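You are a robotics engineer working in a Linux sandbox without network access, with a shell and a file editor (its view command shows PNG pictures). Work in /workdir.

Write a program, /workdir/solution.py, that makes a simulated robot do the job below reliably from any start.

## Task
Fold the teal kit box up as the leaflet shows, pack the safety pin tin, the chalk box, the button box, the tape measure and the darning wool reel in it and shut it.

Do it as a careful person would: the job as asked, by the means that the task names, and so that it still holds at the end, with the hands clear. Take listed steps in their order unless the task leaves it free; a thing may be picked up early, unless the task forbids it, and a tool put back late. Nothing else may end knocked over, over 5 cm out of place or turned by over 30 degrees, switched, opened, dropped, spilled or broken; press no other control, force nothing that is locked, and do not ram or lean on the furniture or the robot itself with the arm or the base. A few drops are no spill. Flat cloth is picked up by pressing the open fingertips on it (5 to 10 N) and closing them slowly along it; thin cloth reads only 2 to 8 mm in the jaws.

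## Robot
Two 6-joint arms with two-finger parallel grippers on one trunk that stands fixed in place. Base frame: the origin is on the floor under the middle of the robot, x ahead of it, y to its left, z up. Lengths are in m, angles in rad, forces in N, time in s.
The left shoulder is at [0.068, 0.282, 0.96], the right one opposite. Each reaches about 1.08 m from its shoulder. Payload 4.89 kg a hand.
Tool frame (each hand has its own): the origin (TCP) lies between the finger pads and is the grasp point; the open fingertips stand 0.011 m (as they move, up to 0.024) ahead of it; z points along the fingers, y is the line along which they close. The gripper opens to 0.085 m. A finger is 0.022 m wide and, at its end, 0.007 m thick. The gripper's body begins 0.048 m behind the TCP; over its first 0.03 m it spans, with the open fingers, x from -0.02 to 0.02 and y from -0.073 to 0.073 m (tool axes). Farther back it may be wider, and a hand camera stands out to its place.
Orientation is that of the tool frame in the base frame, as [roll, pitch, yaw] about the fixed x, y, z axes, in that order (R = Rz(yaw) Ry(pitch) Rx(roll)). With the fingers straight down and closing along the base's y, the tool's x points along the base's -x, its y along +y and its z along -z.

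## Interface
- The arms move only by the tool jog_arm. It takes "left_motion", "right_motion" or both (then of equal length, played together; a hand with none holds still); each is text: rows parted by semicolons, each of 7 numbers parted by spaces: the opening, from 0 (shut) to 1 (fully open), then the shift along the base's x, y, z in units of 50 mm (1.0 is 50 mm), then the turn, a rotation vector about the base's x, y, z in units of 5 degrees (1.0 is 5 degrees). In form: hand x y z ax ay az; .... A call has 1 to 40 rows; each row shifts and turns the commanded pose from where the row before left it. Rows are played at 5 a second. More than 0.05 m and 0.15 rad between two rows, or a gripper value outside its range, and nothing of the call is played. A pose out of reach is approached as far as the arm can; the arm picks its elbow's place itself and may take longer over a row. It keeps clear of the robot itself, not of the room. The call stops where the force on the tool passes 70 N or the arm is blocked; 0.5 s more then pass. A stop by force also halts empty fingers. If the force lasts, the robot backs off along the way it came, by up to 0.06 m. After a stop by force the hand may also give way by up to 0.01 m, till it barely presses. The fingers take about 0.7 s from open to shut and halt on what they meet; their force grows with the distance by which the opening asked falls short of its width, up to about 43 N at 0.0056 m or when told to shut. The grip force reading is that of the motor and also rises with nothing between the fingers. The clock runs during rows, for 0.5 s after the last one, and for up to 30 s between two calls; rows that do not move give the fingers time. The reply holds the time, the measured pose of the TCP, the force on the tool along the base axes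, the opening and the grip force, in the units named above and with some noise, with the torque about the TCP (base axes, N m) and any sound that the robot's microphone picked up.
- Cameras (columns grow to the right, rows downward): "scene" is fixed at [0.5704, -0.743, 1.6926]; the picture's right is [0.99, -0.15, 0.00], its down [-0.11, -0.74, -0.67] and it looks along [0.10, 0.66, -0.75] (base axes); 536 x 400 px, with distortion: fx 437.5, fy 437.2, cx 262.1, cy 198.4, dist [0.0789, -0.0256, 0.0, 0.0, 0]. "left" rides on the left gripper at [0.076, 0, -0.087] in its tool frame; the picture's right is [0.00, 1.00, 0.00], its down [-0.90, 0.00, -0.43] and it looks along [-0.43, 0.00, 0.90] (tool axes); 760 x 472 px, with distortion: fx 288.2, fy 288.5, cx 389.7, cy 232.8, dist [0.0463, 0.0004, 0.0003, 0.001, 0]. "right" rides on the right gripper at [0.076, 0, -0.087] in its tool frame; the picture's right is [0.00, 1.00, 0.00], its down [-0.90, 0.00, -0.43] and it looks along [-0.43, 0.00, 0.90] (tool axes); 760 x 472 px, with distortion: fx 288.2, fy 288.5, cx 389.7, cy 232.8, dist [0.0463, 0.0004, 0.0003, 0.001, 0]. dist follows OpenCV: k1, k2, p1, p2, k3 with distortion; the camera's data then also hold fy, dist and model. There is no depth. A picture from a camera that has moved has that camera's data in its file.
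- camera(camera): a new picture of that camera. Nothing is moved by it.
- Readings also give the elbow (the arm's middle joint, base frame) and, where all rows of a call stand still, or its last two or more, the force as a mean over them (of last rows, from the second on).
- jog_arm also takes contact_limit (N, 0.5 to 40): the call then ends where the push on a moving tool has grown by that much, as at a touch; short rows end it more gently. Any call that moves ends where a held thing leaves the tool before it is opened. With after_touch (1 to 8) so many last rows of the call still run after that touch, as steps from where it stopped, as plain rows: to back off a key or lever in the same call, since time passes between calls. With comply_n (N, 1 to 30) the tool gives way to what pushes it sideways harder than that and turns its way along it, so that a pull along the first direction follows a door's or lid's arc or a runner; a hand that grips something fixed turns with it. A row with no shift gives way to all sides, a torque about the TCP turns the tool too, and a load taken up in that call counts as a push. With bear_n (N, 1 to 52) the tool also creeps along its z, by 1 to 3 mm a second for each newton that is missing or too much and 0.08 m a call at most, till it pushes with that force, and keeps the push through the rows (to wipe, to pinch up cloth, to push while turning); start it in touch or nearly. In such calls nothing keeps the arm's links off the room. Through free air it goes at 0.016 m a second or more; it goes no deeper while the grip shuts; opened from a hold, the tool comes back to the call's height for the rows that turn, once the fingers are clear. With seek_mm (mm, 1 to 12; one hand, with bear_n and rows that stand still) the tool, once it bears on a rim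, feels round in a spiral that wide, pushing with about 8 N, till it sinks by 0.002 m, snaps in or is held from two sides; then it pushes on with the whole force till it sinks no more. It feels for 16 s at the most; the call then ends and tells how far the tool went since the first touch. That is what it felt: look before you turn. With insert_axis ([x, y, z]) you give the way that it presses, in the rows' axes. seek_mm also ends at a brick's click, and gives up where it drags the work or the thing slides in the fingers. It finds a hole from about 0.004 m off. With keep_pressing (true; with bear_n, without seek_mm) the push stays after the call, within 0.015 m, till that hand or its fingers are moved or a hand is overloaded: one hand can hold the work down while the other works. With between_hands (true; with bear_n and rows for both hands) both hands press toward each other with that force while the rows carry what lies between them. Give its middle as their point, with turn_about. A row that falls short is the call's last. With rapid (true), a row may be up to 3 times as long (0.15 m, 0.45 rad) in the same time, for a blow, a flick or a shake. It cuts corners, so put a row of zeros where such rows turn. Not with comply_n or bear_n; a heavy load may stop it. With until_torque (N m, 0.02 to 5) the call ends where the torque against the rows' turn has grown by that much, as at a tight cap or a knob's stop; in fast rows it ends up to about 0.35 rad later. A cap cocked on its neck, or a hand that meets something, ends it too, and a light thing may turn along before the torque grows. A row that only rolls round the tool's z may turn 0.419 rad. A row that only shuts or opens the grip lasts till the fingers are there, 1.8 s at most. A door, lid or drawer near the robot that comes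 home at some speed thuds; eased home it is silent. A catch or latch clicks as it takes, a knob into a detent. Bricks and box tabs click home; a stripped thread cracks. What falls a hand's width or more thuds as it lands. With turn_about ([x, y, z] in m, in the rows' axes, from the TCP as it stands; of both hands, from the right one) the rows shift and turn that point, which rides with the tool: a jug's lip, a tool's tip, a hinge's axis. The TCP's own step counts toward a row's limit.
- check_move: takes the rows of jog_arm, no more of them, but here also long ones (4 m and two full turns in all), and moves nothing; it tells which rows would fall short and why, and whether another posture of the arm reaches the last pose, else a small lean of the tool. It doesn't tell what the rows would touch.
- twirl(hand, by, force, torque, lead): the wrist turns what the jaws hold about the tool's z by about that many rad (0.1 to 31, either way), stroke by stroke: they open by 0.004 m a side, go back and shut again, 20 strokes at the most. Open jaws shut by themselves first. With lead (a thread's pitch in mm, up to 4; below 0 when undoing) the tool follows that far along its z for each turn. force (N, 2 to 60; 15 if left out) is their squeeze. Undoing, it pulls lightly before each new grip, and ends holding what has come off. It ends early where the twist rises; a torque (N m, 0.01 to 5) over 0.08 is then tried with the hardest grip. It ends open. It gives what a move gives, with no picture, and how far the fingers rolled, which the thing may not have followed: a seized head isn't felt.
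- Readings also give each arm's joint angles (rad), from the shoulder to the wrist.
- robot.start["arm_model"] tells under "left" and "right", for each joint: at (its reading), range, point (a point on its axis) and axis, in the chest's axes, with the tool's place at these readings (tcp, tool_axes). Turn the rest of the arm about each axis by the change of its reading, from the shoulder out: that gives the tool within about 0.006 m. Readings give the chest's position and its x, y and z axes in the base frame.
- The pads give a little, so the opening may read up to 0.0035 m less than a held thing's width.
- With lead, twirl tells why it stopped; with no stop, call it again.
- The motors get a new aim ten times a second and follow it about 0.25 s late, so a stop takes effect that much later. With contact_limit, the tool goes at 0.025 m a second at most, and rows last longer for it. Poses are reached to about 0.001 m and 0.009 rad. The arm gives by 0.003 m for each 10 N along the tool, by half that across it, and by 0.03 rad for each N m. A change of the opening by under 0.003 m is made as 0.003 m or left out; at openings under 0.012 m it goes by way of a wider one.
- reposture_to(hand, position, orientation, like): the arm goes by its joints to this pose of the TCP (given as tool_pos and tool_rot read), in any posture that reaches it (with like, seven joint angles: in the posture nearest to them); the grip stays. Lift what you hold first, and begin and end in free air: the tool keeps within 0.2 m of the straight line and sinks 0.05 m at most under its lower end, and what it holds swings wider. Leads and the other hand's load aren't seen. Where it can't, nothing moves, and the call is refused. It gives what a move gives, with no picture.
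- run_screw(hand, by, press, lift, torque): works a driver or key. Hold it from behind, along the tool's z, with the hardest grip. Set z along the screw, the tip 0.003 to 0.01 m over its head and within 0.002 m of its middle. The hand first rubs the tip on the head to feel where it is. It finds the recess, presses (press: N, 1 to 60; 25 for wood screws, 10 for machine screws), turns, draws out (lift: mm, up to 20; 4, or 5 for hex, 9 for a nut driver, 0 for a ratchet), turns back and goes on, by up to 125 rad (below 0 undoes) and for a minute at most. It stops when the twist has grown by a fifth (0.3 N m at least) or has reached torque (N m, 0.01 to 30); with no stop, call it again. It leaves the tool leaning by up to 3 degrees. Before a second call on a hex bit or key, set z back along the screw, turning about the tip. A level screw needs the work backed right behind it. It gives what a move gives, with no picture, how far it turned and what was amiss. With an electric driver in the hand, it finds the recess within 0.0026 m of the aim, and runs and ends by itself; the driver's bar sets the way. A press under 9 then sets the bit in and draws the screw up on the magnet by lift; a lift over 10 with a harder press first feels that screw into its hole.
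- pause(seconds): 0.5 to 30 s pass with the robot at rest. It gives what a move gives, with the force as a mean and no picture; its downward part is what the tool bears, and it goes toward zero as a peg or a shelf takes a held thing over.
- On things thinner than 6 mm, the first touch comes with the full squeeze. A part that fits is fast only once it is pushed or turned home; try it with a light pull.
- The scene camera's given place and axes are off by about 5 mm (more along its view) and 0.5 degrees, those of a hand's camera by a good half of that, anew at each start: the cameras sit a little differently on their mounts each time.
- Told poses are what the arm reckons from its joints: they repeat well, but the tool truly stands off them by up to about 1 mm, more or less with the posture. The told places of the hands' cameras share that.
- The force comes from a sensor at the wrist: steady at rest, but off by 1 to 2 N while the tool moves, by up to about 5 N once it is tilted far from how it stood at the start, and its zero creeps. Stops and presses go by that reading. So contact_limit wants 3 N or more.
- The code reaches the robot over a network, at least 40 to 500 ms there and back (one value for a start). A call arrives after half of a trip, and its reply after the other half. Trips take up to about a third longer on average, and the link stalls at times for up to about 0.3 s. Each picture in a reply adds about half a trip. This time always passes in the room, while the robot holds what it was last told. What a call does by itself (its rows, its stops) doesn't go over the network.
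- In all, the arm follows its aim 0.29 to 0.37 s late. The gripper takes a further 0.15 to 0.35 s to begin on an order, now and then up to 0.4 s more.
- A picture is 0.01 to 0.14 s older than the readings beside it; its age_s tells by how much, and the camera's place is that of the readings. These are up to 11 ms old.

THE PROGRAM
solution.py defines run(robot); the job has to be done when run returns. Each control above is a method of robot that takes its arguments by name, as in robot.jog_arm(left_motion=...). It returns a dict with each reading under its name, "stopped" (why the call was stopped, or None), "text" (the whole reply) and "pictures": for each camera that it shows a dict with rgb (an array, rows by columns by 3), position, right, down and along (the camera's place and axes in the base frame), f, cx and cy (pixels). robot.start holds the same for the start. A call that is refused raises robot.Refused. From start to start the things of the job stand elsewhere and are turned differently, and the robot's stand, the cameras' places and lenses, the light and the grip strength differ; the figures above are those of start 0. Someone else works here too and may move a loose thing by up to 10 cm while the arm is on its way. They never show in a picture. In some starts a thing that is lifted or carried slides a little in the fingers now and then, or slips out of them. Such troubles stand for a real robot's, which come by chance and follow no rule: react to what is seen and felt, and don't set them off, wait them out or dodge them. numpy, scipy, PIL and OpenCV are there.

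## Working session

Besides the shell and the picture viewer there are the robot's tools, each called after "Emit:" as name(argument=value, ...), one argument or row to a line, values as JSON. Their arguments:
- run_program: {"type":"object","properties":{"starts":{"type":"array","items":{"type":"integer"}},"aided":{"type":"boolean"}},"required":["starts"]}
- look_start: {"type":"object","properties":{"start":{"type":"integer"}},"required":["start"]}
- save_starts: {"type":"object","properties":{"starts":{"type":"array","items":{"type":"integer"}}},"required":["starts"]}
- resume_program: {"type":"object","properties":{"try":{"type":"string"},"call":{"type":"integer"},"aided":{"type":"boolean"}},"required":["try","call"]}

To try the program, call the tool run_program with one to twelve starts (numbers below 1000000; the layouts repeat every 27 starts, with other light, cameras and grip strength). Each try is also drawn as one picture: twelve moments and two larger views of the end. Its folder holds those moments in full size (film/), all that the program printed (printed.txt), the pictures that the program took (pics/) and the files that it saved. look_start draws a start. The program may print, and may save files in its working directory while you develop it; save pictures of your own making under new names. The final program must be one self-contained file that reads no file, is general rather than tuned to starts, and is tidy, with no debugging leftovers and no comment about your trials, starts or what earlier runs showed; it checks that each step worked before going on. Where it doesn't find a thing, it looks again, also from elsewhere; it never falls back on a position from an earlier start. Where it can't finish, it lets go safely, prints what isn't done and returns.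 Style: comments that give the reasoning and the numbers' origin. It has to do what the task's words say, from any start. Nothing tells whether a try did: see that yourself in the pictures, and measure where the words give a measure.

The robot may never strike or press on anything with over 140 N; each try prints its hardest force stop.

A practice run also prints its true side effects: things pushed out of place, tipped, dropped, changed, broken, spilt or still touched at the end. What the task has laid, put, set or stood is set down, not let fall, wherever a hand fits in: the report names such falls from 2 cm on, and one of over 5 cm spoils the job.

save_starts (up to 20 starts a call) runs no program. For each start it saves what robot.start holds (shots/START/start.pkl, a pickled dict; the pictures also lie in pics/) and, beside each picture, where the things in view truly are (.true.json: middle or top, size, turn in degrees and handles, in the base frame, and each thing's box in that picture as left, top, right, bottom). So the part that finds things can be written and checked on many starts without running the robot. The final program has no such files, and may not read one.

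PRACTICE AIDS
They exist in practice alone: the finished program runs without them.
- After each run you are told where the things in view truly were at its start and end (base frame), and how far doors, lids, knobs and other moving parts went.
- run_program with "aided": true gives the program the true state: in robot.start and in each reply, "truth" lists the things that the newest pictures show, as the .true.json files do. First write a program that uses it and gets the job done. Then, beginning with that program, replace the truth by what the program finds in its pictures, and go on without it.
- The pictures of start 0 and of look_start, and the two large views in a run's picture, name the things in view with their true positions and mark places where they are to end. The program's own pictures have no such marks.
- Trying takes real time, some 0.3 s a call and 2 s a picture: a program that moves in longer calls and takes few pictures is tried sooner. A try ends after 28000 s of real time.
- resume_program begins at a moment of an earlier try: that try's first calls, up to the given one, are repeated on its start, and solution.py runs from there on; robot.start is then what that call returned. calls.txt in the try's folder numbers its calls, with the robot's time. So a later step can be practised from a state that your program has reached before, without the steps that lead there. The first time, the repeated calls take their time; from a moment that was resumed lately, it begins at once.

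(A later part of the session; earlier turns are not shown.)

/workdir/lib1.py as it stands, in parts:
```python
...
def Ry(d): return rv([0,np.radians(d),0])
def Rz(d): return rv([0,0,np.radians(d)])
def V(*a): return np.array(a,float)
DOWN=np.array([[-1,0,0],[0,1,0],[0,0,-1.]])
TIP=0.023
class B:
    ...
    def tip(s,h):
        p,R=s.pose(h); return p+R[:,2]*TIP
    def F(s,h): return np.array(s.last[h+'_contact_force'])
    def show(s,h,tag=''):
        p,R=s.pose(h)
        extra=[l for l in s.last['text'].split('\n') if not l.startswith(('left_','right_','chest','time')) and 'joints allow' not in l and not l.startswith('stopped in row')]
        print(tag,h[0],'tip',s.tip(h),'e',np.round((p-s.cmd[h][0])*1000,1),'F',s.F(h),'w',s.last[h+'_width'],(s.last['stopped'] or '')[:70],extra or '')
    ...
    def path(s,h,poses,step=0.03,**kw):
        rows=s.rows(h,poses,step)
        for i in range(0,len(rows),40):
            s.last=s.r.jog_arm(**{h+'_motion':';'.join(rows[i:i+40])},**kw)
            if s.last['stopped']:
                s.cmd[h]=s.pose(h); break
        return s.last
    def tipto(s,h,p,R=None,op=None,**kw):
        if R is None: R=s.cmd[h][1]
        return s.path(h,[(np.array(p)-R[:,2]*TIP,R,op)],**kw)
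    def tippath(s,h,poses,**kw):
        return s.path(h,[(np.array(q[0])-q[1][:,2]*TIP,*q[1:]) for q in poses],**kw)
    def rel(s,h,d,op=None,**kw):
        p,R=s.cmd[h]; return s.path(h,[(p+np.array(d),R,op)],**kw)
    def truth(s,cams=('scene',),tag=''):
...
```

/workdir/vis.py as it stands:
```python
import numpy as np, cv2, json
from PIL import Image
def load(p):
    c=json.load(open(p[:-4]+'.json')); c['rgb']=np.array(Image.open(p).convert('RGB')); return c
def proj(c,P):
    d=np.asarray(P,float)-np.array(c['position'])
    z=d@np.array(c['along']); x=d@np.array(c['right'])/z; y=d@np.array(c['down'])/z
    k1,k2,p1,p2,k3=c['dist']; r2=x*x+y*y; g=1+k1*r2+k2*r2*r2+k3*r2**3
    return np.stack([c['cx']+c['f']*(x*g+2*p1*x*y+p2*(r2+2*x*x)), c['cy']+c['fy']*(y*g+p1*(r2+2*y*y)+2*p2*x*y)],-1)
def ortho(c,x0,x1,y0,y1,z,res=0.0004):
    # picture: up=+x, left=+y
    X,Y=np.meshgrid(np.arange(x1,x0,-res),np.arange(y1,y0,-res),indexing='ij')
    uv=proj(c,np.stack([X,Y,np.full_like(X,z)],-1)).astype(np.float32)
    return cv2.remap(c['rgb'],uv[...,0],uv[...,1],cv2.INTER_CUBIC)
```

Emit:
resume_program(
  try="runs/004_start0",
  call=27,
  aided=true,
)

```text
start 0: the program ran to its end; ended at 43 s after 12 calls; force stops 0; side effects: kit box is still touched; picture: runs/005_start0/film.png
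truly, at the start (base frame, m): teal kit box middle [0.715, 0.031, 0.91], turned 180.0 degrees; safety pin tin middle [0.715, 0.325, 0.918], turned -86.0 degrees; teal kit box inside top [0.715, 0.03, 0.912], turned 180.0 degrees; chalk box middle [0.63, 0.325, 0.917], turned -93.0 degrees; button box middle [0.67, -0.405, 0.918], turned -85.0 degrees; tape measure middle [0.8, 0.325, 0.918], turned -90.0 degrees; darning wool reel middle [0.77, -0.405, 0.919], turned -90.0 degrees; teal kit box right lid wing middle [0.612, -0.193, 0.91], turned to 0.0 degrees (shut 90.0, open 0.0); teal kit box right back ear middle [0.602, -0.081, 0.91], turned to 0.0 degrees (shut 90.0, open 0.0); teal kit box lid middle [0.715, -0.19, 0.91], turned to 0.0 degrees (shut 90.0, open 0.0); teal kit box back wall middle [0.715, -0.082, 0.91], turned to -0.0 degrees (shut 90.0, open 0.0); teal kit box right side middle [0.602, 0.031, 0.91], turned to -0.0 degrees (shut 90.0, open 0.0); teal kit box right front ear middle [0.602, 0.144, 0.91], turned to -0.0 degrees (shut 90.0, open 0.0); black project board middle [0.715, -0.04, 0.904], turned -90.0 degrees; teal kit box lid flap middle [0.715, -0.293, 0.91], turned to 0.0 degrees (shut 90.0, open 0.0); teal kit box inner wall middle [0.715, 0.204, 0.91], turned to -0.0 degrees (shut 90.0, open 0.0)
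truly, at the end (base frame, m): teal kit box middle [0.715, 0.031, 0.91], turned 180.0 degrees; safety pin tin middle [0.715, 0.325, 0.918], turned -86.0 degrees; teal kit box inside top [0.715, 0.03, 0.912], turned 180.0 degrees; chalk box middle [0.63, 0.325, 0.917], turned -93.0 degrees; button box middle [0.67, -0.405, 0.918], turned -85.0 degrees; tape measure middle [0.8, 0.325, 0.918], turned -90.0 degrees; darning wool reel middle [0.77, -0.405, 0.919], turned -90.0 degrees; teal kit box front wall middle [0.715, 0.145, 0.91], turned to 0.0 degrees (shut 90.0, open 0.0); teal kit box right side middle [0.602, 0.031, 0.91], turned to 0.0 degrees (shut 90.0, open 0.0); teal kit box wall top middle [0.715, 0.175, 0.91], turned to -0.0 degrees (shut 90.0, open 0.0); teal kit box right back ear middle [0.602, -0.081, 0.91], turned to 0.0 degrees (shut 90.0, open 0.0); teal kit box right front ear middle [0.602, 0.144, 0.91], turned to 0.0 degrees (shut 90.0, open 0.0); teal kit box inner wall middle [0.715, 0.204, 0.91], turned to -0.0 degrees (shut 90.0, open 0.0); black project board middle [0.715, -0.04, 0.904], turned -90.0 degrees; teal kit box left side middle [0.828, 0.031, 0.91], turned to 0.0 degrees (shut 90.0, open 0.0); teal kit box left front ear middle [0.828, 0.144, 0.91], turned to 0.0 degrees (shut 90.0, open 0.0)
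truly, parts that move: teal kit box right lid wing turns from 90 (shut) to 0 (open) degrees: 0 at the start, 0 to 0 on the way, 0 at the end; teal kit box right back ear turns from 90 (shut) to 0 (open) degrees: 0 at the start, 0 to 0 on the way, 0 at the end; teal kit box lid turns from 90 (shut) to 0 (open) degrees: 0 at the start, 0 to 0 on the way, 0 at the end; teal kit box back wall turns from 90 (shut) to 0 (open) degrees: -0 at the start, -0 to -0 on the way, -0 at the end; teal kit box right side turns from 90 (shut) to 0 (open) degrees: -0 at the start, -0 to -0 on the way, 0 at the end; teal kit box right front ear turns from 90 (shut) to 0 (open) degrees: -0 at the start, -0 to -0 on the way, 0 at the end; teal kit box lid flap turns from 90 (shut) to 0 (open) degrees: 0 at the start, 0 to 0 on the way, 0 at the end; teal kit box inner wall turns from 90 (shut) to 0 (open) degrees: -0 at the start, -0 to -0 on the way, -0 at the end
hold l tip [0.7001 0.0709 0.9132] e [-0.1  0.2  3. ] F [-1.2 -0.4  9.3] w 0.0  
 r tip [ 0.5622 -0.0104  0.9101] e [ 0.2 -0.4  0.4] F [-0.4 -0.1 -0.1] w 0.0  
 r tip [ 0.5703 -0.0099  0.9115] e [0. 0. 0.] F [0.9 1.4 2.6] w 0.0 stopped in row 10 (right hand): the force on the tool changed by as mu 
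 r tip [ 0.5708 -0.0098  0.9117] e [-1.   0.1  0.2] F [-2.1  0.7  2.4] w 0.0  
10 r tip [ 0.5721 -0.0097  0.9192] e [-0.5  0.2 -1.7] F [-1.2  0.3 -0.6] w 0.0  
   TRUTH  ([0.715, 0.031, 0.91], 180.0, 0) fw=0 iw=-0 lfe=0 ls=0 rbe=0 rfe=0 rs=-0 wt=-0
20 r tip [ 0.5746 -0.0102  0.9288] e [-0.5 -0.3 -1.2] F [-0.2  0.7  0.3] w 0.0  
   TRUTH  ([0.715, 0.031, 0.91], 180.0, 0) fw=0 iw=-0 lfe=0 ls=0 rbe=0 rfe=0 rs=-0 wt=-0
45 r tip [ 0.5868 -0.0105  0.9482] e [-0.8 -0.6 -1.5] F [-0.5  0.5 -0.5] w 0.0  
   TRUTH  ([0.715, 0.031, 0.91], 180.0, 0) fw=0 iw=-0 lfe=0 ls=0 rbe=0 rfe=0 rs=0 wt=-0
70 r tip [ 0.6062 -0.0101  0.9609] e [-1.1 -0.2 -1.3] F [-0.2  0.8 -0.5] w 0.0  
   TRUTH  ([0.715, 0.031, 0.91], 180.0, 0) fw=0 iw=-0 lfe=0 ls=0 rbe=0 rfe=0 rs=0 wt=-0
```

```bash
cd /workdir; cat lib1.py > solution.py; cat >> solution.py <<'E'
def run(robot):
    b=B(robot)
    L,R='left','right'
    # right camera looks along +y horizontally
    RC=Rz(90)@Ry(-(90-25.4))@DOWN
    print(RC@V(-0.43,0,0.9))
    campos=V(0.55,0.0,1.15)
    b.path(R,[(campos-RC@V(0.076,0,-0.087),RC,1)]); b.show(R)
    for yaw in [90,0]:
        for op in [0,0.3,1]:
            b.tipto(L,[0.55,0.17,1.11],Rz(yaw)@DOWN,op); b.rel(L,[0,0,0]); b.show(L)
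            robot.camera(camera='right')
    b.tipto(L,[0.55,0.35,1.03],Rz(90)@DOWN,0); b.show(L)
    robot.camera(camera='right')
    b.tipto(L,[0.55,0.35,1.03],Rz(0)@DOWN,0); b.show(L)
    robot.camera(camera='right')
E
```

```text
(no output)
```

Emit:
run_program(
  starts=[0],
)

```text
start 0: the program ran to its end; ended at 33 s after 23 calls; force stops 0; side effects: none; picture: runs/006_start0/film.png
truly, at the start (base frame, m): teal kit box middle [0.715, 0.031, 0.91], turned 180.0 degrees; safety pin tin middle [0.715, 0.325, 0.918], turned -86.0 degrees; teal kit box inside top [0.715, 0.03, 0.912], turned 180.0 degrees; chalk box middle [0.63, 0.325, 0.917], turned -93.0 degrees; button box middle [0.67, -0.405, 0.918], turned -85.0 degrees; tape measure middle [0.8, 0.325, 0.918], turned -90.0 degrees; darning wool reel middle [0.77, -0.405, 0.919], turned -90.0 degrees; teal kit box right lid wing middle [0.612, -0.193, 0.91], turned to 0.0 degrees (shut 90.0, open 0.0); teal kit box right back ear middle [0.602, -0.081, 0.91], turned to 0.0 degrees (shut 90.0, open 0.0); teal kit box lid middle [0.715, -0.19, 0.91], turned to 0.0 degrees (shut 90.0, open 0.0); teal kit box back wall middle [0.715, -0.082, 0.91], turned to -0.0 degrees (shut 90.0, open 0.0); teal kit box right side middle [0.602, 0.031, 0.91], turned to -0.0 degrees (shut 90.0, open 0.0); teal kit box right front ear middle [0.602, 0.144, 0.91], turned to -0.0 degrees (shut 90.0, open 0.0); black project board middle [0.715, -0.04, 0.904], turned -90.0 degrees; teal kit box lid flap middle [0.715, -0.293, 0.91], turned to 0.0 degrees (shut 90.0, open 0.0); teal kit box inner wall middle [0.715, 0.204, 0.91], turned to -0.0 degrees (shut 90.0, open 0.0)
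truly, at the end (base frame, m): teal kit box middle [0.715, 0.031, 0.91], turned 180.0 degrees; safety pin tin middle [0.715, 0.325, 0.918], turned -86.0 degrees; teal kit box inside top [0.715, 0.03, 0.912], turned 180.0 degrees; chalk box middle [0.63, 0.325, 0.917], turned -93.0 degrees; button box middle [0.67, -0.405, 0.918], turned -85.0 degrees; tape measure middle [0.8, 0.325, 0.918], turned -90.0 degrees; darning wool reel middle [0.77, -0.405, 0.919], turned -90.0 degrees; teal kit box right front ear middle [0.602, 0.144, 0.91], turned to -0.0 degrees (shut 90.0, open 0.0); teal kit box inner wall middle [0.715, 0.204, 0.91], turned to -0.0 degrees (shut 90.0, open 0.0); teal kit box wall top middle [0.715, 0.175, 0.91], turned to -0.0 degrees (shut 90.0, open 0.0); teal kit box right side middle [0.602, 0.031, 0.91], turned to -0.0 degrees (shut 90.0, open 0.0); teal kit box front wall middle [0.715, 0.145, 0.91], turned to -0.0 degrees (shut 90.0, open 0.0); teal kit box right back ear middle [0.602, -0.081, 0.91], turned to 0.0 degrees (shut 90.0, open 0.0); black project board middle [0.715, -0.04, 0.904], turned -90.0 degrees; teal kit box back wall middle [0.715, -0.082, 0.91], turned to -0.0 degrees (shut 90.0, open 0.0); teal kit box left front ear middle [0.828, 0.144, 0.91], turned to -0.0 degrees (shut 90.0, open 0.0)
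truly, parts that move: teal kit box right lid wing turns from 90 (shut) to 0 (open) degrees: 0 at the start, 0 to 0 on the way, 0 at the end; teal kit box right back ear turns from 90 (shut) to 0 (open) degrees: 0 at the start, 0 to 0 on the way, 0 at the end; teal kit box lid turns from 90 (shut) to 0 (open) degrees: 0 at the start, 0 to 0 on the way, 0 at the end; teal kit box back wall turns from 90 (shut) to 0 (open) degrees: -0 at the start, -0 to -0 on the way, -0 at the end; teal kit box right side turns from 90 (shut) to 0 (open) degrees: -0 at the start, -0 to -0 on the way, -0 at the end; teal kit box right front ear turns from 90 (shut) to 0 (open) degrees: -0 at the start, -0 to -0 on the way, -0 at the end; teal kit box lid flap turns from 90 (shut) to 0 (open) degrees: 0 at the start, 0 to 0 on the way, 0 at the end; teal kit box inner wall turns from 90 (shut) to 0 (open) degrees: -0 at the start, -0 to -0 on the way, -0 at the end
[0.     0.9974 0.0024]
 r tip [0.5495 0.1324 1.1722] e [-0.5  0.4  0.8] F [-0.4  1.1 -2.9] w 0.085  
 l tip [0.5498 0.1702 1.1096] e [-0.2  0.1 -0.4] F [-0.2 -0.8  0.4] w 0.0  
 l tip [0.5498 0.1702 1.1096] e [-0.2  0.1 -0.4] F [-0.1 -0.9  0.3] w 0.0261  
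 l tip [0.5498 0.1702 1.1096] e [-0.2  0.1 -0.4] F [ 0.  -0.9  0.3] w 0.085  
 l tip [0.5495 0.1699 1.1093] e [-0.5 -0.1 -0.7] F [0.9 0.3 1.2] w 0.0  
 l tip [0.5495 0.1699 1.1093] e [-0.5 -0.1 -0.7] F [1.  0.1 1.2] w 0.0261  
 l tip [0.5495 0.1699 1.1093] e [-0.5 -0.1 -0.7] F [0.7 0.4 1.3] w 0.085  
 l tip [0.5494 0.3499 1.0295] e [-0.6 -0.1 -0.5] F [ 0.8 -0.5  0.3] w 0.0  
 l tip [0.5493 0.3493 1.0294] e [-0.7 -0.7 -0.6] F [ 0.7 -0.6  0.5] w 0.0
```

```bash
cd /workdir; python3 -c "
from vis import *
import glob
fs=sorted(glob.glob('runs/006_start0/pics/*_right.png'))[1:]
print(fs)
ims=[]
for f in fs[:6]:
    c=load(f)
    # rectify on plane y=0.17
    X,Z=np.meshgrid(np.arange(0.45,0.65,0.0004),np.arange(1.32,1.09,-0.0004))
    uv=proj(c,np.stack([X,np.full_like(X,0.17),Z],-1)).astype(np.float32)
    o=cv2.remap(c['rgb'],uv[...,0],uv[...,1],cv2.INTER_CUBIC)
    o=(255*(o/255.)**0.5).astype(np.uint8)
    for k in range(0,21): 
        y=int((1.32-1.1096-k*0.01)/0.0004); cv2.line(o,(0,y),(12 if k%5 else 30,y),(255,0,0),1)
        x=int(k*0.01/0.0004); cv2.line(o,(x,o.shape[0]-1),(x,o.shape[0]-(12 if k%5 else 30)),(255,0,0),1)
    ims.append(o)
Image.fromarray(np.vstack([np.hstack(ims[:3]),np.hstack(ims[3:])])).save('v/a.png')
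"
```

```text
['runs/006_start0/pics/005_right.png', 'runs/006_start0/pics/008_right.png', 'runs/006_start0/pics/012_right.png', 'runs/006_start0/pics/016_right.png', 'runs/006_start0/pics/019_right.png', 'runs/006_start0/pics/023_right.png', 'runs/006_start0/pics/025_right.png', 'runs/006_start0/pics/028_right.png']
```

View /workdir/v/a.png

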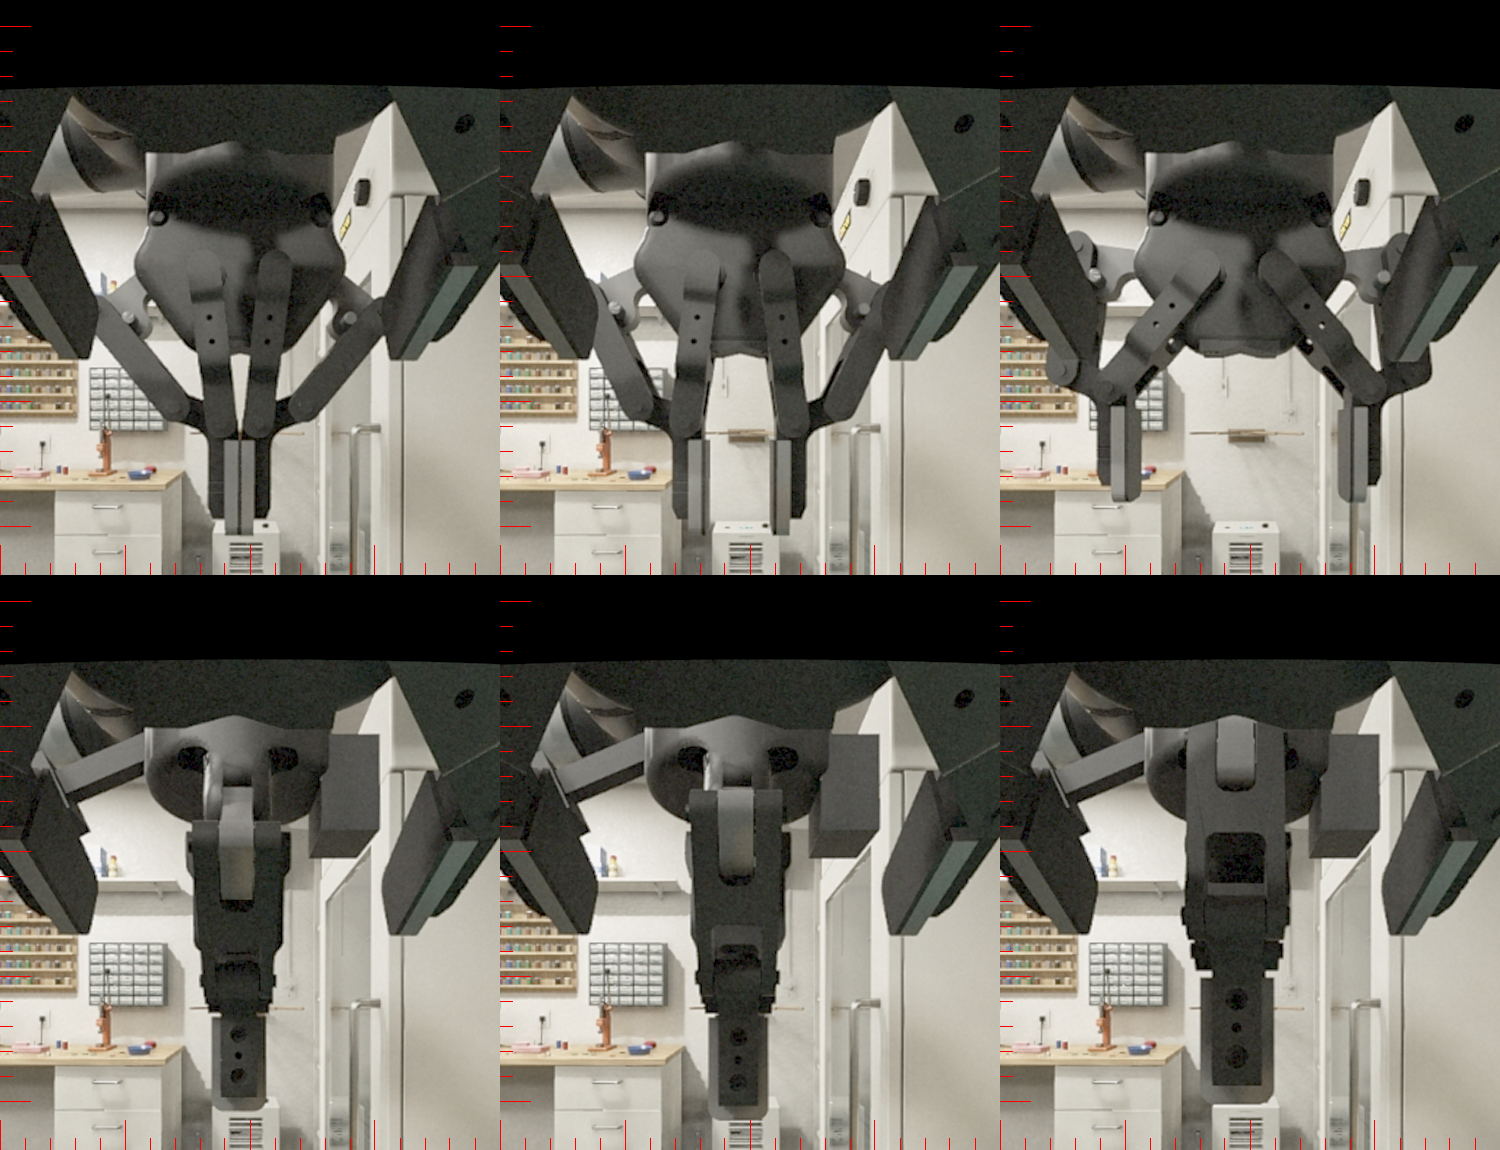

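```bash
cd /workdir; cat lib1.py > solution.py; cat >> solution.py <<'E'
def run(robot):
    b=B(robot)
    L,R='left','right'
    b.rel(L,[0,0,-0.005]); b.show(L,'hold')
    def probe(tag,RR,x0,z,op,n=9):
        b.tipto(R,[x0,-0.01,0.95],RR,op)
        b.tipto(R,[x0,-0.01,z],RR,op); b.rel(R,[0,0,0])
        print(tag)
        for i in range(n):
            b.rel(R,[0.001,0,0]); t=b.tip(R); print('  %.4f %.4f'%(t[0],t[2]),b.F(R))
        th=b.truth(('right',))
        b.rel(R,[-0.01,0,0]); b.rel(R,[0,0,0.04])
    probe('back',Rz(90)@DOWN,0.563,0.9092,0)
    probe('side',DOWN,0.559,0.9092,0)
    probe('side tilt',Ry(-12)@DOWN,0.559,0.9092+0.0023,0)
E
```

```text
(no output)
```

Emit:
resume_program(
  try="runs/004_start0",
  call=27,
  aided=true,
)

```text
start 0: the program ran to its end; ended at 76 s after 46 calls; force stops 0; side effects: kit box is still touched; picture: runs/007_start0/film.png
truly, at the start (base frame, m): teal kit box middle [0.715, 0.031, 0.91], turned 180.0 degrees; safety pin tin middle [0.715, 0.325, 0.918], turned -86.0 degrees; teal kit box inside top [0.715, 0.03, 0.912], turned 180.0 degrees; chalk box middle [0.63, 0.325, 0.917], turned -93.0 degrees; button box middle [0.67, -0.405, 0.918], turned -85.0 degrees; tape measure middle [0.8, 0.325, 0.918], turned -90.0 degrees; darning wool reel middle [0.77, -0.405, 0.919], turned -90.0 degrees; teal kit box right lid wing middle [0.612, -0.193, 0.91], turned to 0.0 degrees (shut 90.0, open 0.0); teal kit box right back ear middle [0.602, -0.081, 0.91], turned to 0.0 degrees (shut 90.0, open 0.0); teal kit box lid middle [0.715, -0.19, 0.91], turned to 0.0 degrees (shut 90.0, open 0.0); teal kit box back wall middle [0.715, -0.082, 0.91], turned to -0.0 degrees (shut 90.0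, open 0.0); teal kit box right side middle [0.602, 0.031, 0.91], turned to -0.0 degrees (shut 90.0, open 0.0); teal kit box right front ear middle [0.602, 0.144, 0.91], turned to -0.0 degrees (shut 90.0, open 0.0); black project board middle [0.715, -0.04, 0.904], turned -90.0 degrees; teal kit box lid flap middle [0.715, -0.293, 0.91], turned to 0.0 degrees (shut 90.0, open 0.0); teal kit box inner wall middle [0.715, 0.204, 0.91], turned to -0.0 degrees (shut 90.0, open 0.0)
truly, at the end (base frame, m): teal kit box middle [0.716, 0.032, 0.91], turned -180.0 degrees; safety pin tin middle [0.715, 0.325, 0.918], turned -86.0 degrees; teal kit box inside top [0.716, 0.03, 0.912], turned -180.0 degrees; chalk box middle [0.63, 0.325, 0.917], turned -93.0 degrees; button box middle [0.67, -0.405, 0.918], turned -85.0 degrees; tape measure middle [0.8, 0.325, 0.918], turned -90.0 degrees; darning wool reel middle [0.77, -0.405, 0.919], turned -90.0 degrees; teal kit box front wall middle [0.716, 0.145, 0.91], turned to 0.0 degrees (shut 90.0, open 0.0); teal kit box right side middle [0.603, 0.031, 0.91], turned to 0.0 degrees (shut 90.0, open 0.0); teal kit box wall top middle [0.716, 0.175, 0.91], turned to -0.0 degrees (shut 90.0, open 0.0); teal kit box right back ear middle [0.603, -0.081, 0.91], turned to 0.0 degrees (shut 90.0, open 0.0); teal kit box right front ear middle [0.603, 0.144, 0.91], turned to 0.0 degrees (shut 90.0, open 0.0); teal kit box inner wall middle [0.715, 0.204, 0.91], turned to -0.0 degrees (shut 90.0, open 0.0); black project board middle [0.715, -0.04, 0.904], turned -90.0 degrees; teal kit box left side middle [0.829, 0.032, 0.91], turned to 0.0 degrees (shut 90.0, open 0.0); teal kit box left front ear middle [0.829, 0.144, 0.91], turned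 to 0.0 degrees (shut 90.0, open 0.0)
truly, parts that move: teal kit box right lid wing turns from 90 (shut) to 0 (open) degrees: 0 at the start, 0 to 0 on the way, 0 at the end; teal kit box right back ear turns from 90 (shut) to 0 (open) degrees: 0 at the start, 0 to 0 on the way, 0 at the end; teal kit box lid turns from 90 (shut) to 0 (open) degrees: 0 at the start, 0 to 0 on the way, 0 at the end; teal kit box back wall turns from 90 (shut) to 0 (open) degrees: -0 at the start, -0 to -0 on the way, 0 at the end; teal kit box right side turns from 90 (shut) to 0 (open) degrees: -0 at the start, -0 to 0.1 on the way, 0 at the end; teal kit box right front ear turns from 90 (shut) to 0 (open) degrees: -0 at the start, -0 to -0 on the way, 0 at the end; teal kit box lid flap turns from 90 (shut) to 0 (open) degrees: 0 at the start, 0 to 0 on the way, 0 at the end; teal kit box inner wall turns from 90 (shut) to 0 (open) degrees: -0 at the start, -0 to -0 on the way, -0 at the end
hold l tip [0.7    0.0709 0.9132] e [-0.1  0.2  4. ] F [-1.4 -0.3 11.6] w 0.0  
back
  0.5635 0.9098 [-0.4  0.8  0. ]
  0.5648 0.9092 [-0.1  0.6 -0.2]
  0.5658 0.9097 [-0.1  0.9 -0.6]
  0.5667 0.9098 [-0.5  0.5 -0.5]
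  0.5676 0.9091 [-0.7  0.4  0.2]
  0.5689 0.9095 [-1.2  0.6  0.1]
  0.5693 0.9096 [-2.6  0.8 -0.4]
  0.5709 0.9117 [-2.   0.6  3.4]
  0.5717 0.9117 [-1.6  0.9  3.5]
   TRUTH  ([0.715, 0.031, 0.91], 180.0, 0) bw=0 fw=0 iw=-0 lfe=0 ls=0 rbe=0 rfe=0 rs=-0 wt=-0
side
  0.5597 0.9103 [-0.1  0.5 -0.3]
  0.5604 0.9105 [-0.2  0.6 -0.2]
  0.5614 0.9105 [-0.7  0.5  0.1]
  0.5623 0.9100 [-0.6  0.9 -0.3]
  0.5635 0.9103 [-0.1  0.5 -0.4]
  0.5639 0.9104 [-0.6  0.7  0.1]
  0.5643 0.9105 [-4.4  1.4  0.2]
  0.5646 0.9105 [-6.8  0.8  0.7]
  0.5647 0.9105 [-6.8  0.8  0.7]
   TRUTH  ([0.716, 0.032, 0.91], -180.0, 0) bw=0 fw=0 iw=-0 lfe=0 ls=0 rbe=0 rfe=0 rs=-0 wt=-0
side tilt
  0.5591 0.9131 [0.3 1.  0.4]
  0.5605 0.9124 [-0.3  1.   0.3]
  0.5613 0.9126 [-0.4  1.3  0.1]
  0.5627 0.9130 [-0.3  0.6  0.1]
  0.5634 0.9130 [-1.1  0.4  0.4]
  0.5646 0.9125 [-0.5  0.3  0.5]
  0.5654 0.9126 [-0.9  0.2  0.1]
  0.5661 0.9128 [-1.   0.3  0.6]
  0.5674 0.9133 [-1.4  0.5  0.4]
   TRUTH  ([0.716, 0.032, 0.91], -180.0, 0) bw=0 fw=0 iw=-0 lfe=0 ls=0 rbe=0 rfe=0 rs=0 wt=-0
```

```bash
cd /workdir; cat lib1.py > solution.py; cat >> solution.py <<'E'
def run(robot):
    b=B(robot)
    L,R='left','right'
    b.rel(L,[0,0,-0.008]); b.show(L,'hold')
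    RR=DOWN
    b.tipto(R,[0.559,-0.01,0.95],RR,0)
    b.tipto(R,[0.559,-0.01,0.9085],RR); b.rel(R,[0,0,0]); b.show(R)
    b.tipto(R,[0.5665,-0.01,0.9085],RR,step=0.002); b.show(R)
    p=b.cmd[R][0]+RR[:,2]*TIP
    r=0.054
    for a0,a1 in [(0,5),(5,10),(10,20),(20,45),(45,70)]:
        b.tippath(R,[(p+V(r*(1-np.cos(a)),0,r*np.sin(a)),RR) for a in np.radians(np.linspace(a0,a1,5)[1:])]); b.show(R,a1)
        b.truth(('right',))
E
```

```text
(no output)
```

Emit:
resume_program(
  try="runs/004_start0",
  call=27,
  aided=true,
)

```text
start 0: the program ran to its end; ended at 48 s after 15 calls; force stops 0; side effects: kit box is still touched; picture: runs/008_start0/film.png
truly, at the start (base frame, m): teal kit box middle [0.715, 0.031, 0.91], turned 180.0 degrees; safety pin tin middle [0.715, 0.325, 0.918], turned -86.0 degrees; teal kit box inside top [0.715, 0.03, 0.912], turned 180.0 degrees; chalk box middle [0.63, 0.325, 0.917], turned -93.0 degrees; button box middle [0.67, -0.405, 0.918], turned -85.0 degrees; tape measure middle [0.8, 0.325, 0.918], turned -90.0 degrees; darning wool reel middle [0.77, -0.405, 0.919], turned -90.0 degrees; teal kit box right lid wing middle [0.612, -0.193, 0.91], turned to 0.0 degrees (shut 90.0, open 0.0); teal kit box right back ear middle [0.602, -0.081, 0.91], turned to 0.0 degrees (shut 90.0, open 0.0); teal kit box lid middle [0.715, -0.19, 0.91], turned to 0.0 degrees (shut 90.0, open 0.0); teal kit box back wall middle [0.715, -0.082, 0.91], turned to -0.0 degrees (shut 90.0, open 0.0); teal kit box right side middle [0.602, 0.031, 0.91], turned to -0.0 degrees (shut 90.0, open 0.0); teal kit box right front ear middle [0.602, 0.144, 0.91], turned to -0.0 degrees (shut 90.0, open 0.0); black project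 board middle [0.715, -0.04, 0.904], turned -90.0 degrees; teal kit box lid flap middle [0.715, -0.293, 0.91], turned to 0.0 degrees (shut 90.0, open 0.0); teal kit box inner wall middle [0.715, 0.204, 0.91], turned to -0.0 degrees (shut 90.0, open 0.0)
truly, at the end (base frame, m): teal kit box middle [0.715, 0.031, 0.91], turned 180.0 degrees; teal kit box inside top [0.715, 0.03, 0.912], turned 180.0 degrees; button box middle [0.67, -0.405, 0.918], turned -85.0 degrees; tape measure middle [0.8, 0.325, 0.918], turned -90.0 degrees; darning wool reel middle [0.77, -0.405, 0.919], turned -90.0 degrees; teal kit box front wall middle [0.715, 0.145, 0.91], turned to 0.0 degrees (shut 90.0, open 0.0); teal kit box right side middle [0.602, 0.032, 0.91], turned to 0.0 degrees (shut 90.0, open 0.0); teal kit box wall top middle [0.715, 0.175, 0.91], turned to -0.0 degrees (shut 90.0, open 0.0); teal kit box right back ear middle [0.602, -0.081, 0.91], turned to 0.0 degrees (shut 90.0, open 0.0); teal kit box right front ear middle [0.602, 0.144, 0.91], turned to 0.0 degrees (shut 90.0, open 0.0); teal kit box inner wall middle [0.716, 0.204, 0.91], turned to -0.0 degrees (shut 90.0, open 0.0); black project board middle [0.715, -0.04, 0.904], turned -90.0 degrees; teal kit box left side middle [0.829, 0.031, 0.91], turned to 0.0 degrees (shut 90.0, open 0.0); teal kit box left front ear middle [0.828, 0.144, 0.91], turned to 0.0 degrees (shut 90.0, open 0.0); teal kit box back wall middle [0.715, -0.082, 0.91], turned to 0.0 degrees (shut 90.0, open 0.0); teal kit box right lid wing middle [0.613, -0.193, 0.91], turned to 0.0 degrees (shut 90.0, open 0.0)
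truly, parts that move: teal kit box right lid wing turns from 90 (shut) to 0 (open) degrees: 0 at the start, 0 to 0 on the way, 0 at the end; teal kit box right back ear turns from 90 (shut) to 0 (open) degrees: 0 at the start, 0 to 0 on the way, 0 at the end; teal kit box lid turns from 90 (shut) to 0 (open) degrees: 0 at the start, 0 to 0 on the way, 0 at the end; teal kit box back wall turns from 90 (shut) to 0 (open) degrees: -0 at the start, -0 to -0 on the way, 0 at the end; teal kit box right side turns from 90 (shut) to 0 (open) degrees: -0 at the start, -0 to -0 on the way, 0 at the end; teal kit box right front ear turns from 90 (shut) to 0 (open) degrees: -0 at the start, -0 to -0 on the way, 0 at the end; teal kit box lid flap turns from 90 (shut) to 0 (open) degrees: 0 at the start, 0 to 0 on the way, 0 at the end; teal kit box inner wall turns from 90 (shut) to 0 (open) degrees: -0 at the start, -0 to -0 on the way, -0 at the end
hold l tip [0.7001 0.0709 0.9132] e [-0.1  0.3  7. ] F [-2.7 -0.2 18. ] w 0.0  
 r tip [ 0.558  -0.0107  0.9086] e [-1.  -0.6  0.1] F [-0.4  0.2  0.1] w 0.0  
 r tip [ 0.5583 -0.0103  0.9088] e [-7.8 -0.2  0.3] F [-19.   -2.7   4. ] w 0.0  
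5 r tip [ 0.5584 -0.0103  0.9089] e [-7.7 -0.2 -4.3] F [-16.7  -0.9  -6.2] w 0.0  
   TRUTH  ([0.715, 0.032, 0.91], 180.0, 0) bw=0 fw=0 iw=-0 lfe=0 ls=0 rbe=0 rfe=0 rs=0 wt=-0
10 r tip [ 0.5663 -0.0106  0.9178] e [-1.  -0.5 -0.1] F [0.  0.7 0.2] w 0.0  
   TRUTH  ([0.715, 0.032, 0.91], 180.0, 0) bw=0 fw=0 iw=-0 lfe=0 ls=0 rbe=0 rfe=0 rs=0 wt=-0
20 r tip [ 0.5691 -0.0106  0.9269] e [-0.7 -0.5 -0.1] F [-0.7  1.1  0.3] w 0.0  
   TRUTH  ([0.715, 0.032, 0.91], 180.0, 0) bw=-0 fw=0 iw=-0 lfe=0 ls=0 rbe=0 rfe=0 rs=0 wt=-0
45 r tip [ 0.5815 -0.0105  0.9465] e [-0.8 -0.4 -0.2] F [-0.4  0.4 -0.2] w 0.0  
   TRUTH  ([0.715, 0.031, 0.91], 180.0, 0) bw=0 fw=0 iw=-0 lfe=0 ls=0 rbe=0 rfe=0 rs=0 wt=-0
70 r tip [ 0.6009 -0.0108  0.9594] e [-1.1 -0.7  0.2] F [-0.3  0.  -0.1] w 0.0  
   TRUTH  ([0.715, 0.031, 0.91], 180.0, 0) bw=0 fw=0 iw=-0 lfe=0 ls=0 rbe=0 rfe=0 rs=0 wt=-0
```

```bash
cd /workdir; sed -i 's/0\.9085/0.9097/g' solution.py
```

```text
(no output)
```

Emit:
resume_program(
  try="runs/004_start0",
  call=27,
  aided=true,
)

```text
start 0: the program ran to its end; ended at 48 s after 15 calls; force stops 0; side effects: kit box is still touched; picture: runs/009_start0/film.png
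truly, at the start (base frame, m): teal kit box middle [0.715, 0.031, 0.91], turned 180.0 degrees; safety pin tin middle [0.715, 0.325, 0.918], turned -86.0 degrees; teal kit box inside top [0.715, 0.03, 0.912], turned 180.0 degrees; chalk box middle [0.63, 0.325, 0.917], turned -93.0 degrees; button box middle [0.67, -0.405, 0.918], turned -85.0 degrees; tape measure middle [0.8, 0.325, 0.918], turned -90.0 degrees; darning wool reel middle [0.77, -0.405, 0.919], turned -90.0 degrees; teal kit box right lid wing middle [0.612, -0.193, 0.91], turned to 0.0 degrees (shut 90.0, open 0.0); teal kit box right back ear middle [0.602, -0.081, 0.91], turned to 0.0 degrees (shut 90.0, open 0.0); teal kit box lid middle [0.715, -0.19, 0.91], turned to 0.0 degrees (shut 90.0, open 0.0); teal kit box back wall middle [0.715, -0.082, 0.91], turned to -0.0 degrees (shut 90.0, open 0.0); teal kit box right side middle [0.602, 0.031, 0.91], turned to -0.0 degrees (shut 90.0, open 0.0); teal kit box right front ear middle [0.602, 0.144, 0.91], turned to -0.0 degrees (shut 90.0, open 0.0); black project board middle [0.715, -0.04, 0.904], turned -90.0 degrees; teal kit box lid flap middle [0.715, -0.293, 0.91], turned to 0.0 degrees (shut 90.0, open 0.0); teal kit box inner wall middle [0.715, 0.204, 0.91], turned to -0.0 degrees (shut 90.0, open 0.0)
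truly, at the end (base frame, m): teal kit box middle [0.715, 0.031, 0.91], turned 180.0 degrees; teal kit box inside top [0.715, 0.03, 0.912], turned 180.0 degrees; button box middle [0.67, -0.405, 0.918], turned -85.0 degrees; tape measure middle [0.8, 0.325, 0.918], turned -90.0 degrees; darning wool reel middle [0.77, -0.405, 0.919], turned -90.0 degrees; teal kit box front wall middle [0.715, 0.145, 0.91], turned to 0.0 degrees (shut 90.0, open 0.0); teal kit box right side middle [0.602, 0.032, 0.911], turned to 1.2 degrees (shut 90.0, open 0.0); teal kit box wall top middle [0.715, 0.175, 0.91], turned to -0.0 degrees (shut 90.0, open 0.0); teal kit box right back ear middle [0.602, -0.081, 0.911], turned to 0.0 degrees (shut 90.0, open 0.0); teal kit box right front ear middle [0.602, 0.144, 0.911], turned to 0.0 degrees (shut 90.0, open 0.0); teal kit box inner wall middle [0.715, 0.204, 0.91], turned to -0.0 degrees (shut 90.0, open 0.0); black project board middle [0.715, -0.04, 0.904], turned -90.0 degrees; teal kit box left side middle [0.829, 0.031, 0.91], turned to 0.0 degrees (shut 90.0, open 0.0); teal kit box left front ear middle [0.828, 0.144, 0.91], turned to 0.0 degrees (shut 90.0, open 0.0); teal kit box back wall middle [0.715, -0.082, 0.91], turned to 0.0 degrees (shut 90.0, open 0.0); teal kit box right lid wing middle [0.613, -0.193, 0.91], turned to 0.0 degrees (shut 90.0, open 0.0)
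truly, parts that move: teal kit box right lid wing turns from 90 (shut) to 0 (open) degrees: 0 at the start, 0 to 0 on the way, 0 at the end; teal kit box right back ear turns from 90 (shut) to 0 (open) degrees: 0 at the start, 0 to 0 on the way, 0 at the end; teal kit box lid turns from 90 (shut) to 0 (open) degrees: 0 at the start, 0 to 0 on the way, 0 at the end; teal kit box back wall turns from 90 (shut) to 0 (open) degrees: -0 at the start, -0 to -0 on the way, 0 at the end; teal kit box right side turns from 90 (shut) to 0 (open) degrees: -0 at the start, -0 to 1.3 on the way, 1.2 at the end; teal kit box right front ear turns from 90 (shut) to 0 (open) degrees: -0 at the start, -0 to -0 on the way, 0 at the end; teal kit box lid flap turns from 90 (shut) to 0 (open) degrees: 0 at the start, 0 to 0 on the way, 0 at the end; teal kit box inner wall turns from 90 (shut) to 0 (open) degrees: -0 at the start, -0 to -0 on the way, -0 at the end
hold l tip [0.7001 0.0709 0.9132] e [-0.1  0.3  7. ] F [-2.7 -0.2 18. ] w 0.0  
 r tip [ 0.5574 -0.0109  0.9095] e [-1.6 -0.8 -0.2] F [-0.3  0.3  0.4] w 0.0  
 r tip [ 0.564  -0.0103  0.9096] e [-2.5 -0.2 -0.1] F [-3.2  0.1  0.5] w 0.0  
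5 r tip [ 0.5654 -0.0107  0.9141] e [-1.3 -0.6 -0.3] F [-0.7  0.3  0.1] w 0.0  
   TRUTH  ([0.715, 0.031, 0.91], 180.0, 0) bw=0 fw=0 iw=-0 lfe=0 ls=0 rbe=0 rfe=0 rs=1.3 wt=-0
10 r tip [ 0.5664 -0.0102  0.9194] e [-0.9 -0.1  0.3] F [-0.6  0.7  0. ] w 0.0  
   TRUTH  ([0.715, 0.031, 0.91], 180.0, 0) bw=0 fw=0 iw=-0 lfe=0 ls=0 rbe=0 rfe=0 rs=1.3 wt=-0
20 r tip [ 0.5688 -0.01    0.928 ] e [-1.   0.1 -0.2] F [-0.5  0.7 -0.1] w 0.0  
   TRUTH  ([0.715, 0.031, 0.91], 180.0, 0) bw=0 fw=0 iw=-0 lfe=0 ls=0 rbe=0 rfe=0 rs=1.3 wt=-0
45 r tip [ 0.581  -0.0104  0.9477] e [-1.3 -0.3 -0.2] F [ 0.6  0.4 -0.8] w 0.0  
   TRUTH  ([0.715, 0.031, 0.91], 180.0, 0) bw=0 fw=0 iw=-0 lfe=0 ls=0 rbe=0 rfe=0 rs=1.3 wt=-0
70 r tip [ 0.6009 -0.0106  0.9603] e [-1.1 -0.5 -0.1] F [-0.7  0.5 -0.2] w 0.0  
   TRUTH  ([0.715, 0.031, 0.91], 180.0, 0) bw=0 fw=0 iw=-0 lfe=0 ls=0 rbe=0 rfe=0 rs=1.2 wt=-0
```

```bash
cd /workdir; sed -i 's/0\.5665/0.5690/g; s/\[(0,5),(5,10),(10,20),(20,45),(45,70)\]/[(0,3),(3,6),(6,10),(10,20),(20,45),(45,70)]/' solution.py
```

```text
(no output)
```

Emit:
resume_program(
  try="runs/004_start0",
  call=27,
  aided=true,
)

```text
start 0: the program ran to its end; ended at 49 s after 17 calls; force stops 0; side effects: kit box is still touched; picture: runs/010_start0/film.png
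truly, at the start (base frame, m): teal kit box middle [0.715, 0.031, 0.91], turned 180.0 degrees; safety pin tin middle [0.715, 0.325, 0.918], turned -86.0 degrees; teal kit box inside top [0.715, 0.03, 0.912], turned 180.0 degrees; chalk box middle [0.63, 0.325, 0.917], turned -93.0 degrees; button box middle [0.67, -0.405, 0.918], turned -85.0 degrees; tape measure middle [0.8, 0.325, 0.918], turned -90.0 degrees; darning wool reel middle [0.77, -0.405, 0.919], turned -90.0 degrees; teal kit box right lid wing middle [0.612, -0.193, 0.91], turned to 0.0 degrees (shut 90.0, open 0.0); teal kit box right back ear middle [0.602, -0.081, 0.91], turned to 0.0 degrees (shut 90.0, open 0.0); teal kit box lid middle [0.715, -0.19, 0.91], turned to 0.0 degrees (shut 90.0, open 0.0); teal kit box back wall middle [0.715, -0.082, 0.91], turned to -0.0 degrees (shut 90.0, open 0.0); teal kit box right side middle [0.602, 0.031, 0.91], turned to -0.0 degrees (shut 90.0, open 0.0); teal kit box right front ear middle [0.602, 0.144, 0.91], turned to -0.0 degrees (shut 90.0, open 0.0); black project board middle [0.715, -0.04, 0.904], turned -90.0 degrees; teal kit box lid flap middle [0.715, -0.293, 0.91], turned to 0.0 degrees (shut 90.0, open 0.0); teal kit box inner wall middle [0.715, 0.204, 0.91], turned to -0.0 degrees (shut 90.0, open 0.0)
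truly, at the end (base frame, m): teal kit box middle [0.716, 0.032, 0.91], turned -180.0 degrees; teal kit box inside top [0.716, 0.03, 0.912], turned -180.0 degrees; button box middle [0.67, -0.405, 0.918], turned -85.0 degrees; tape measure middle [0.8, 0.325, 0.918], turned -90.0 degrees; darning wool reel middle [0.77, -0.405, 0.919], turned -90.0 degrees; teal kit box front wall middle [0.716, 0.145, 0.91], turned to 0.0 degrees (shut 90.0, open 0.0); teal kit box right side middle [0.603, 0.031, 0.91], turned to 0.0 degrees (shut 90.0, open 0.0); teal kit box wall top middle [0.715, 0.175, 0.91], turned to -0.0 degrees (shut 90.0, open 0.0); teal kit box right back ear middle [0.604, -0.081, 0.91], turned to 0.0 degrees (shut 90.0, open 0.0); teal kit box right front ear middle [0.603, 0.144, 0.91], turned to 0.0 degrees (shut 90.0, open 0.0); teal kit box inner wall middle [0.715, 0.204, 0.91], turned to -0.0 degrees (shut 90.0, open 0.0); black project board middle [0.715, -0.04, 0.904], turned -90.0 degrees; teal kit box left side middle [0.829, 0.032, 0.91], turned to 0.0 degrees (shut 90.0, open 0.0); teal kit box left front ear middle [0.829, 0.145, 0.91], turned to 0.0 degrees (shut 90.0, open 0.0); teal kit box back wall middle [0.717, -0.082, 0.91], turned to 0.0 degrees (shut 90.0, open 0.0); teal kit box right lid wing middle [0.615, -0.194, 0.91], turned to 0.0 degrees (shut 90.0, open 0.0)
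truly, parts that move: teal kit box right lid wing turns from 90 (shut) to 0 (open) degrees: 0 at the start, 0 to 0 on the way, 0 at the end; teal kit box right back ear turns from 90 (shut) to 0 (open) degrees: 0 at the start, 0 to 0 on the way, 0 at the end; teal kit box lid turns from 90 (shut) to 0 (open) degrees: 0 at the start, 0 to 0 on the way, 0 at the end; teal kit box back wall turns from 90 (shut) to 0 (open) degrees: -0 at the start, -0 to -0 on the way, 0 at the end; teal kit box right side turns from 90 (shut) to 0 (open) degrees: -0 at the start, -0 to 8.3 on the way, 0 at the end; teal kit box right front ear turns from 90 (shut) to 0 (open) degrees: -0 at the start, -0 to -0 on the way, 0 at the end; teal kit box lid flap turns from 90 (shut) to 0 (open) degrees: 0 at the start, 0 to 0 on the way, 0 at the end; teal kit box inner wall turns from 90 (shut) to 0 (open) degrees: -0 at the start, -0 to -0 on the way, -0 at the end
hold l tip [0.7001 0.0709 0.9132] e [-0.1  0.3  7. ] F [-2.7 -0.1 18.1] w 0.0  
 r tip [ 0.5573 -0.0109  0.9095] e [-1.7 -0.8 -0.2] F [-0.4  0.3  0.1] w 0.0  
 r tip [ 0.5642 -0.0102  0.9097] e [-4.6 -0.1  0. ] F [-9.2  0.7  1. ] w 0.0  
3 r tip [ 0.5647 -0.0106  0.9112] e [-4.2 -0.5 -1.3] F [-8.  -2.  -0.7] w 0.0  
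   TRUTH  ([0.716, 0.032, 0.91], -180.0, 0) bw=0 fw=0 iw=-0 lfe=0 ls=0 rbe=0 rfe=0 rs=1.6 wt=-0
6 r tip [ 0.5653 -0.0105  0.9135] e [-3.8 -0.4 -1.8] F [-7.7 -1.3 -1.3] w 0.0  
   TRUTH  ([0.716, 0.032, 0.91], -180.0, 0) bw=0 fw=0 iw=-0 lfe=0 ls=0 rbe=0 rfe=0 rs=4.1 wt=-0
10 r tip [ 0.5656 -0.0105  0.9172] e [-4.  -0.4 -1.9] F [-7.4 -1.4 -2.1] w 0.0  
   TRUTH  ([0.716, 0.032, 0.91], -180.0, 0) bw=0 fw=0 iw=-0 lfe=0 ls=0 rbe=0 rfe=0 rs=8.3 wt=-0
20 r tip [ 0.5712 -0.0108  0.9275] e [-1.1 -0.7 -0.7] F [-0.4  0.6 -0.7] w 0.0  
   TRUTH  ([0.716, 0.032, 0.91], -180.0, 0) bw=0 fw=0 iw=-0 lfe=0 ls=0 rbe=0 rfe=0 rs=-0 wt=-0
45 r tip [ 0.5839 -0.0101  0.9477] e [-0.9  0.  -0.2] F [-0.6  0.7 -0.3] w 0.0  
   TRUTH  ([0.716, 0.032, 0.91], -180.0, 0) bw=0 fw=0 iw=-0 lfe=0 ls=0 rbe=0 rfe=0 rs=0 wt=-0
70 r tip [ 0.6033 -0.0107  0.9597] e [-1.2 -0.6 -0.7] F [-0.9  0.3 -0.1] w 0.0  
   TRUTH  ([0.716, 0.032, 0.91], -180.0, 0) bw=0 fw=0 iw=-0 lfe=0 ls=0 rbe=0 rfe=0 rs=0 wt=-0
```

```bash
cd /workdir
cat lib1.py > solution.py; cat >> solution.py <<'E'
def run(robot):
    b=B(robot)
    L,R='left','right'
    b.tipto(R,[0.50,-0.03,0.97],DOWN,0)
    b.rel(L,[0,0,-0.002]); b.show(L,'hold')
    b.rel(L,[-0.04,0,0],step=0.005); b.show(L,'slid')
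    th=b.truth(('right',))
    b.rel(L,[0,0,-0.006]); b.show(L,'hold')
    b.tipto(R,[0.51,-0.01,0.92],Ry(-20)@DOWN,0)
    b.truth(('right','scene'))
E
```

```text
(no output)
```

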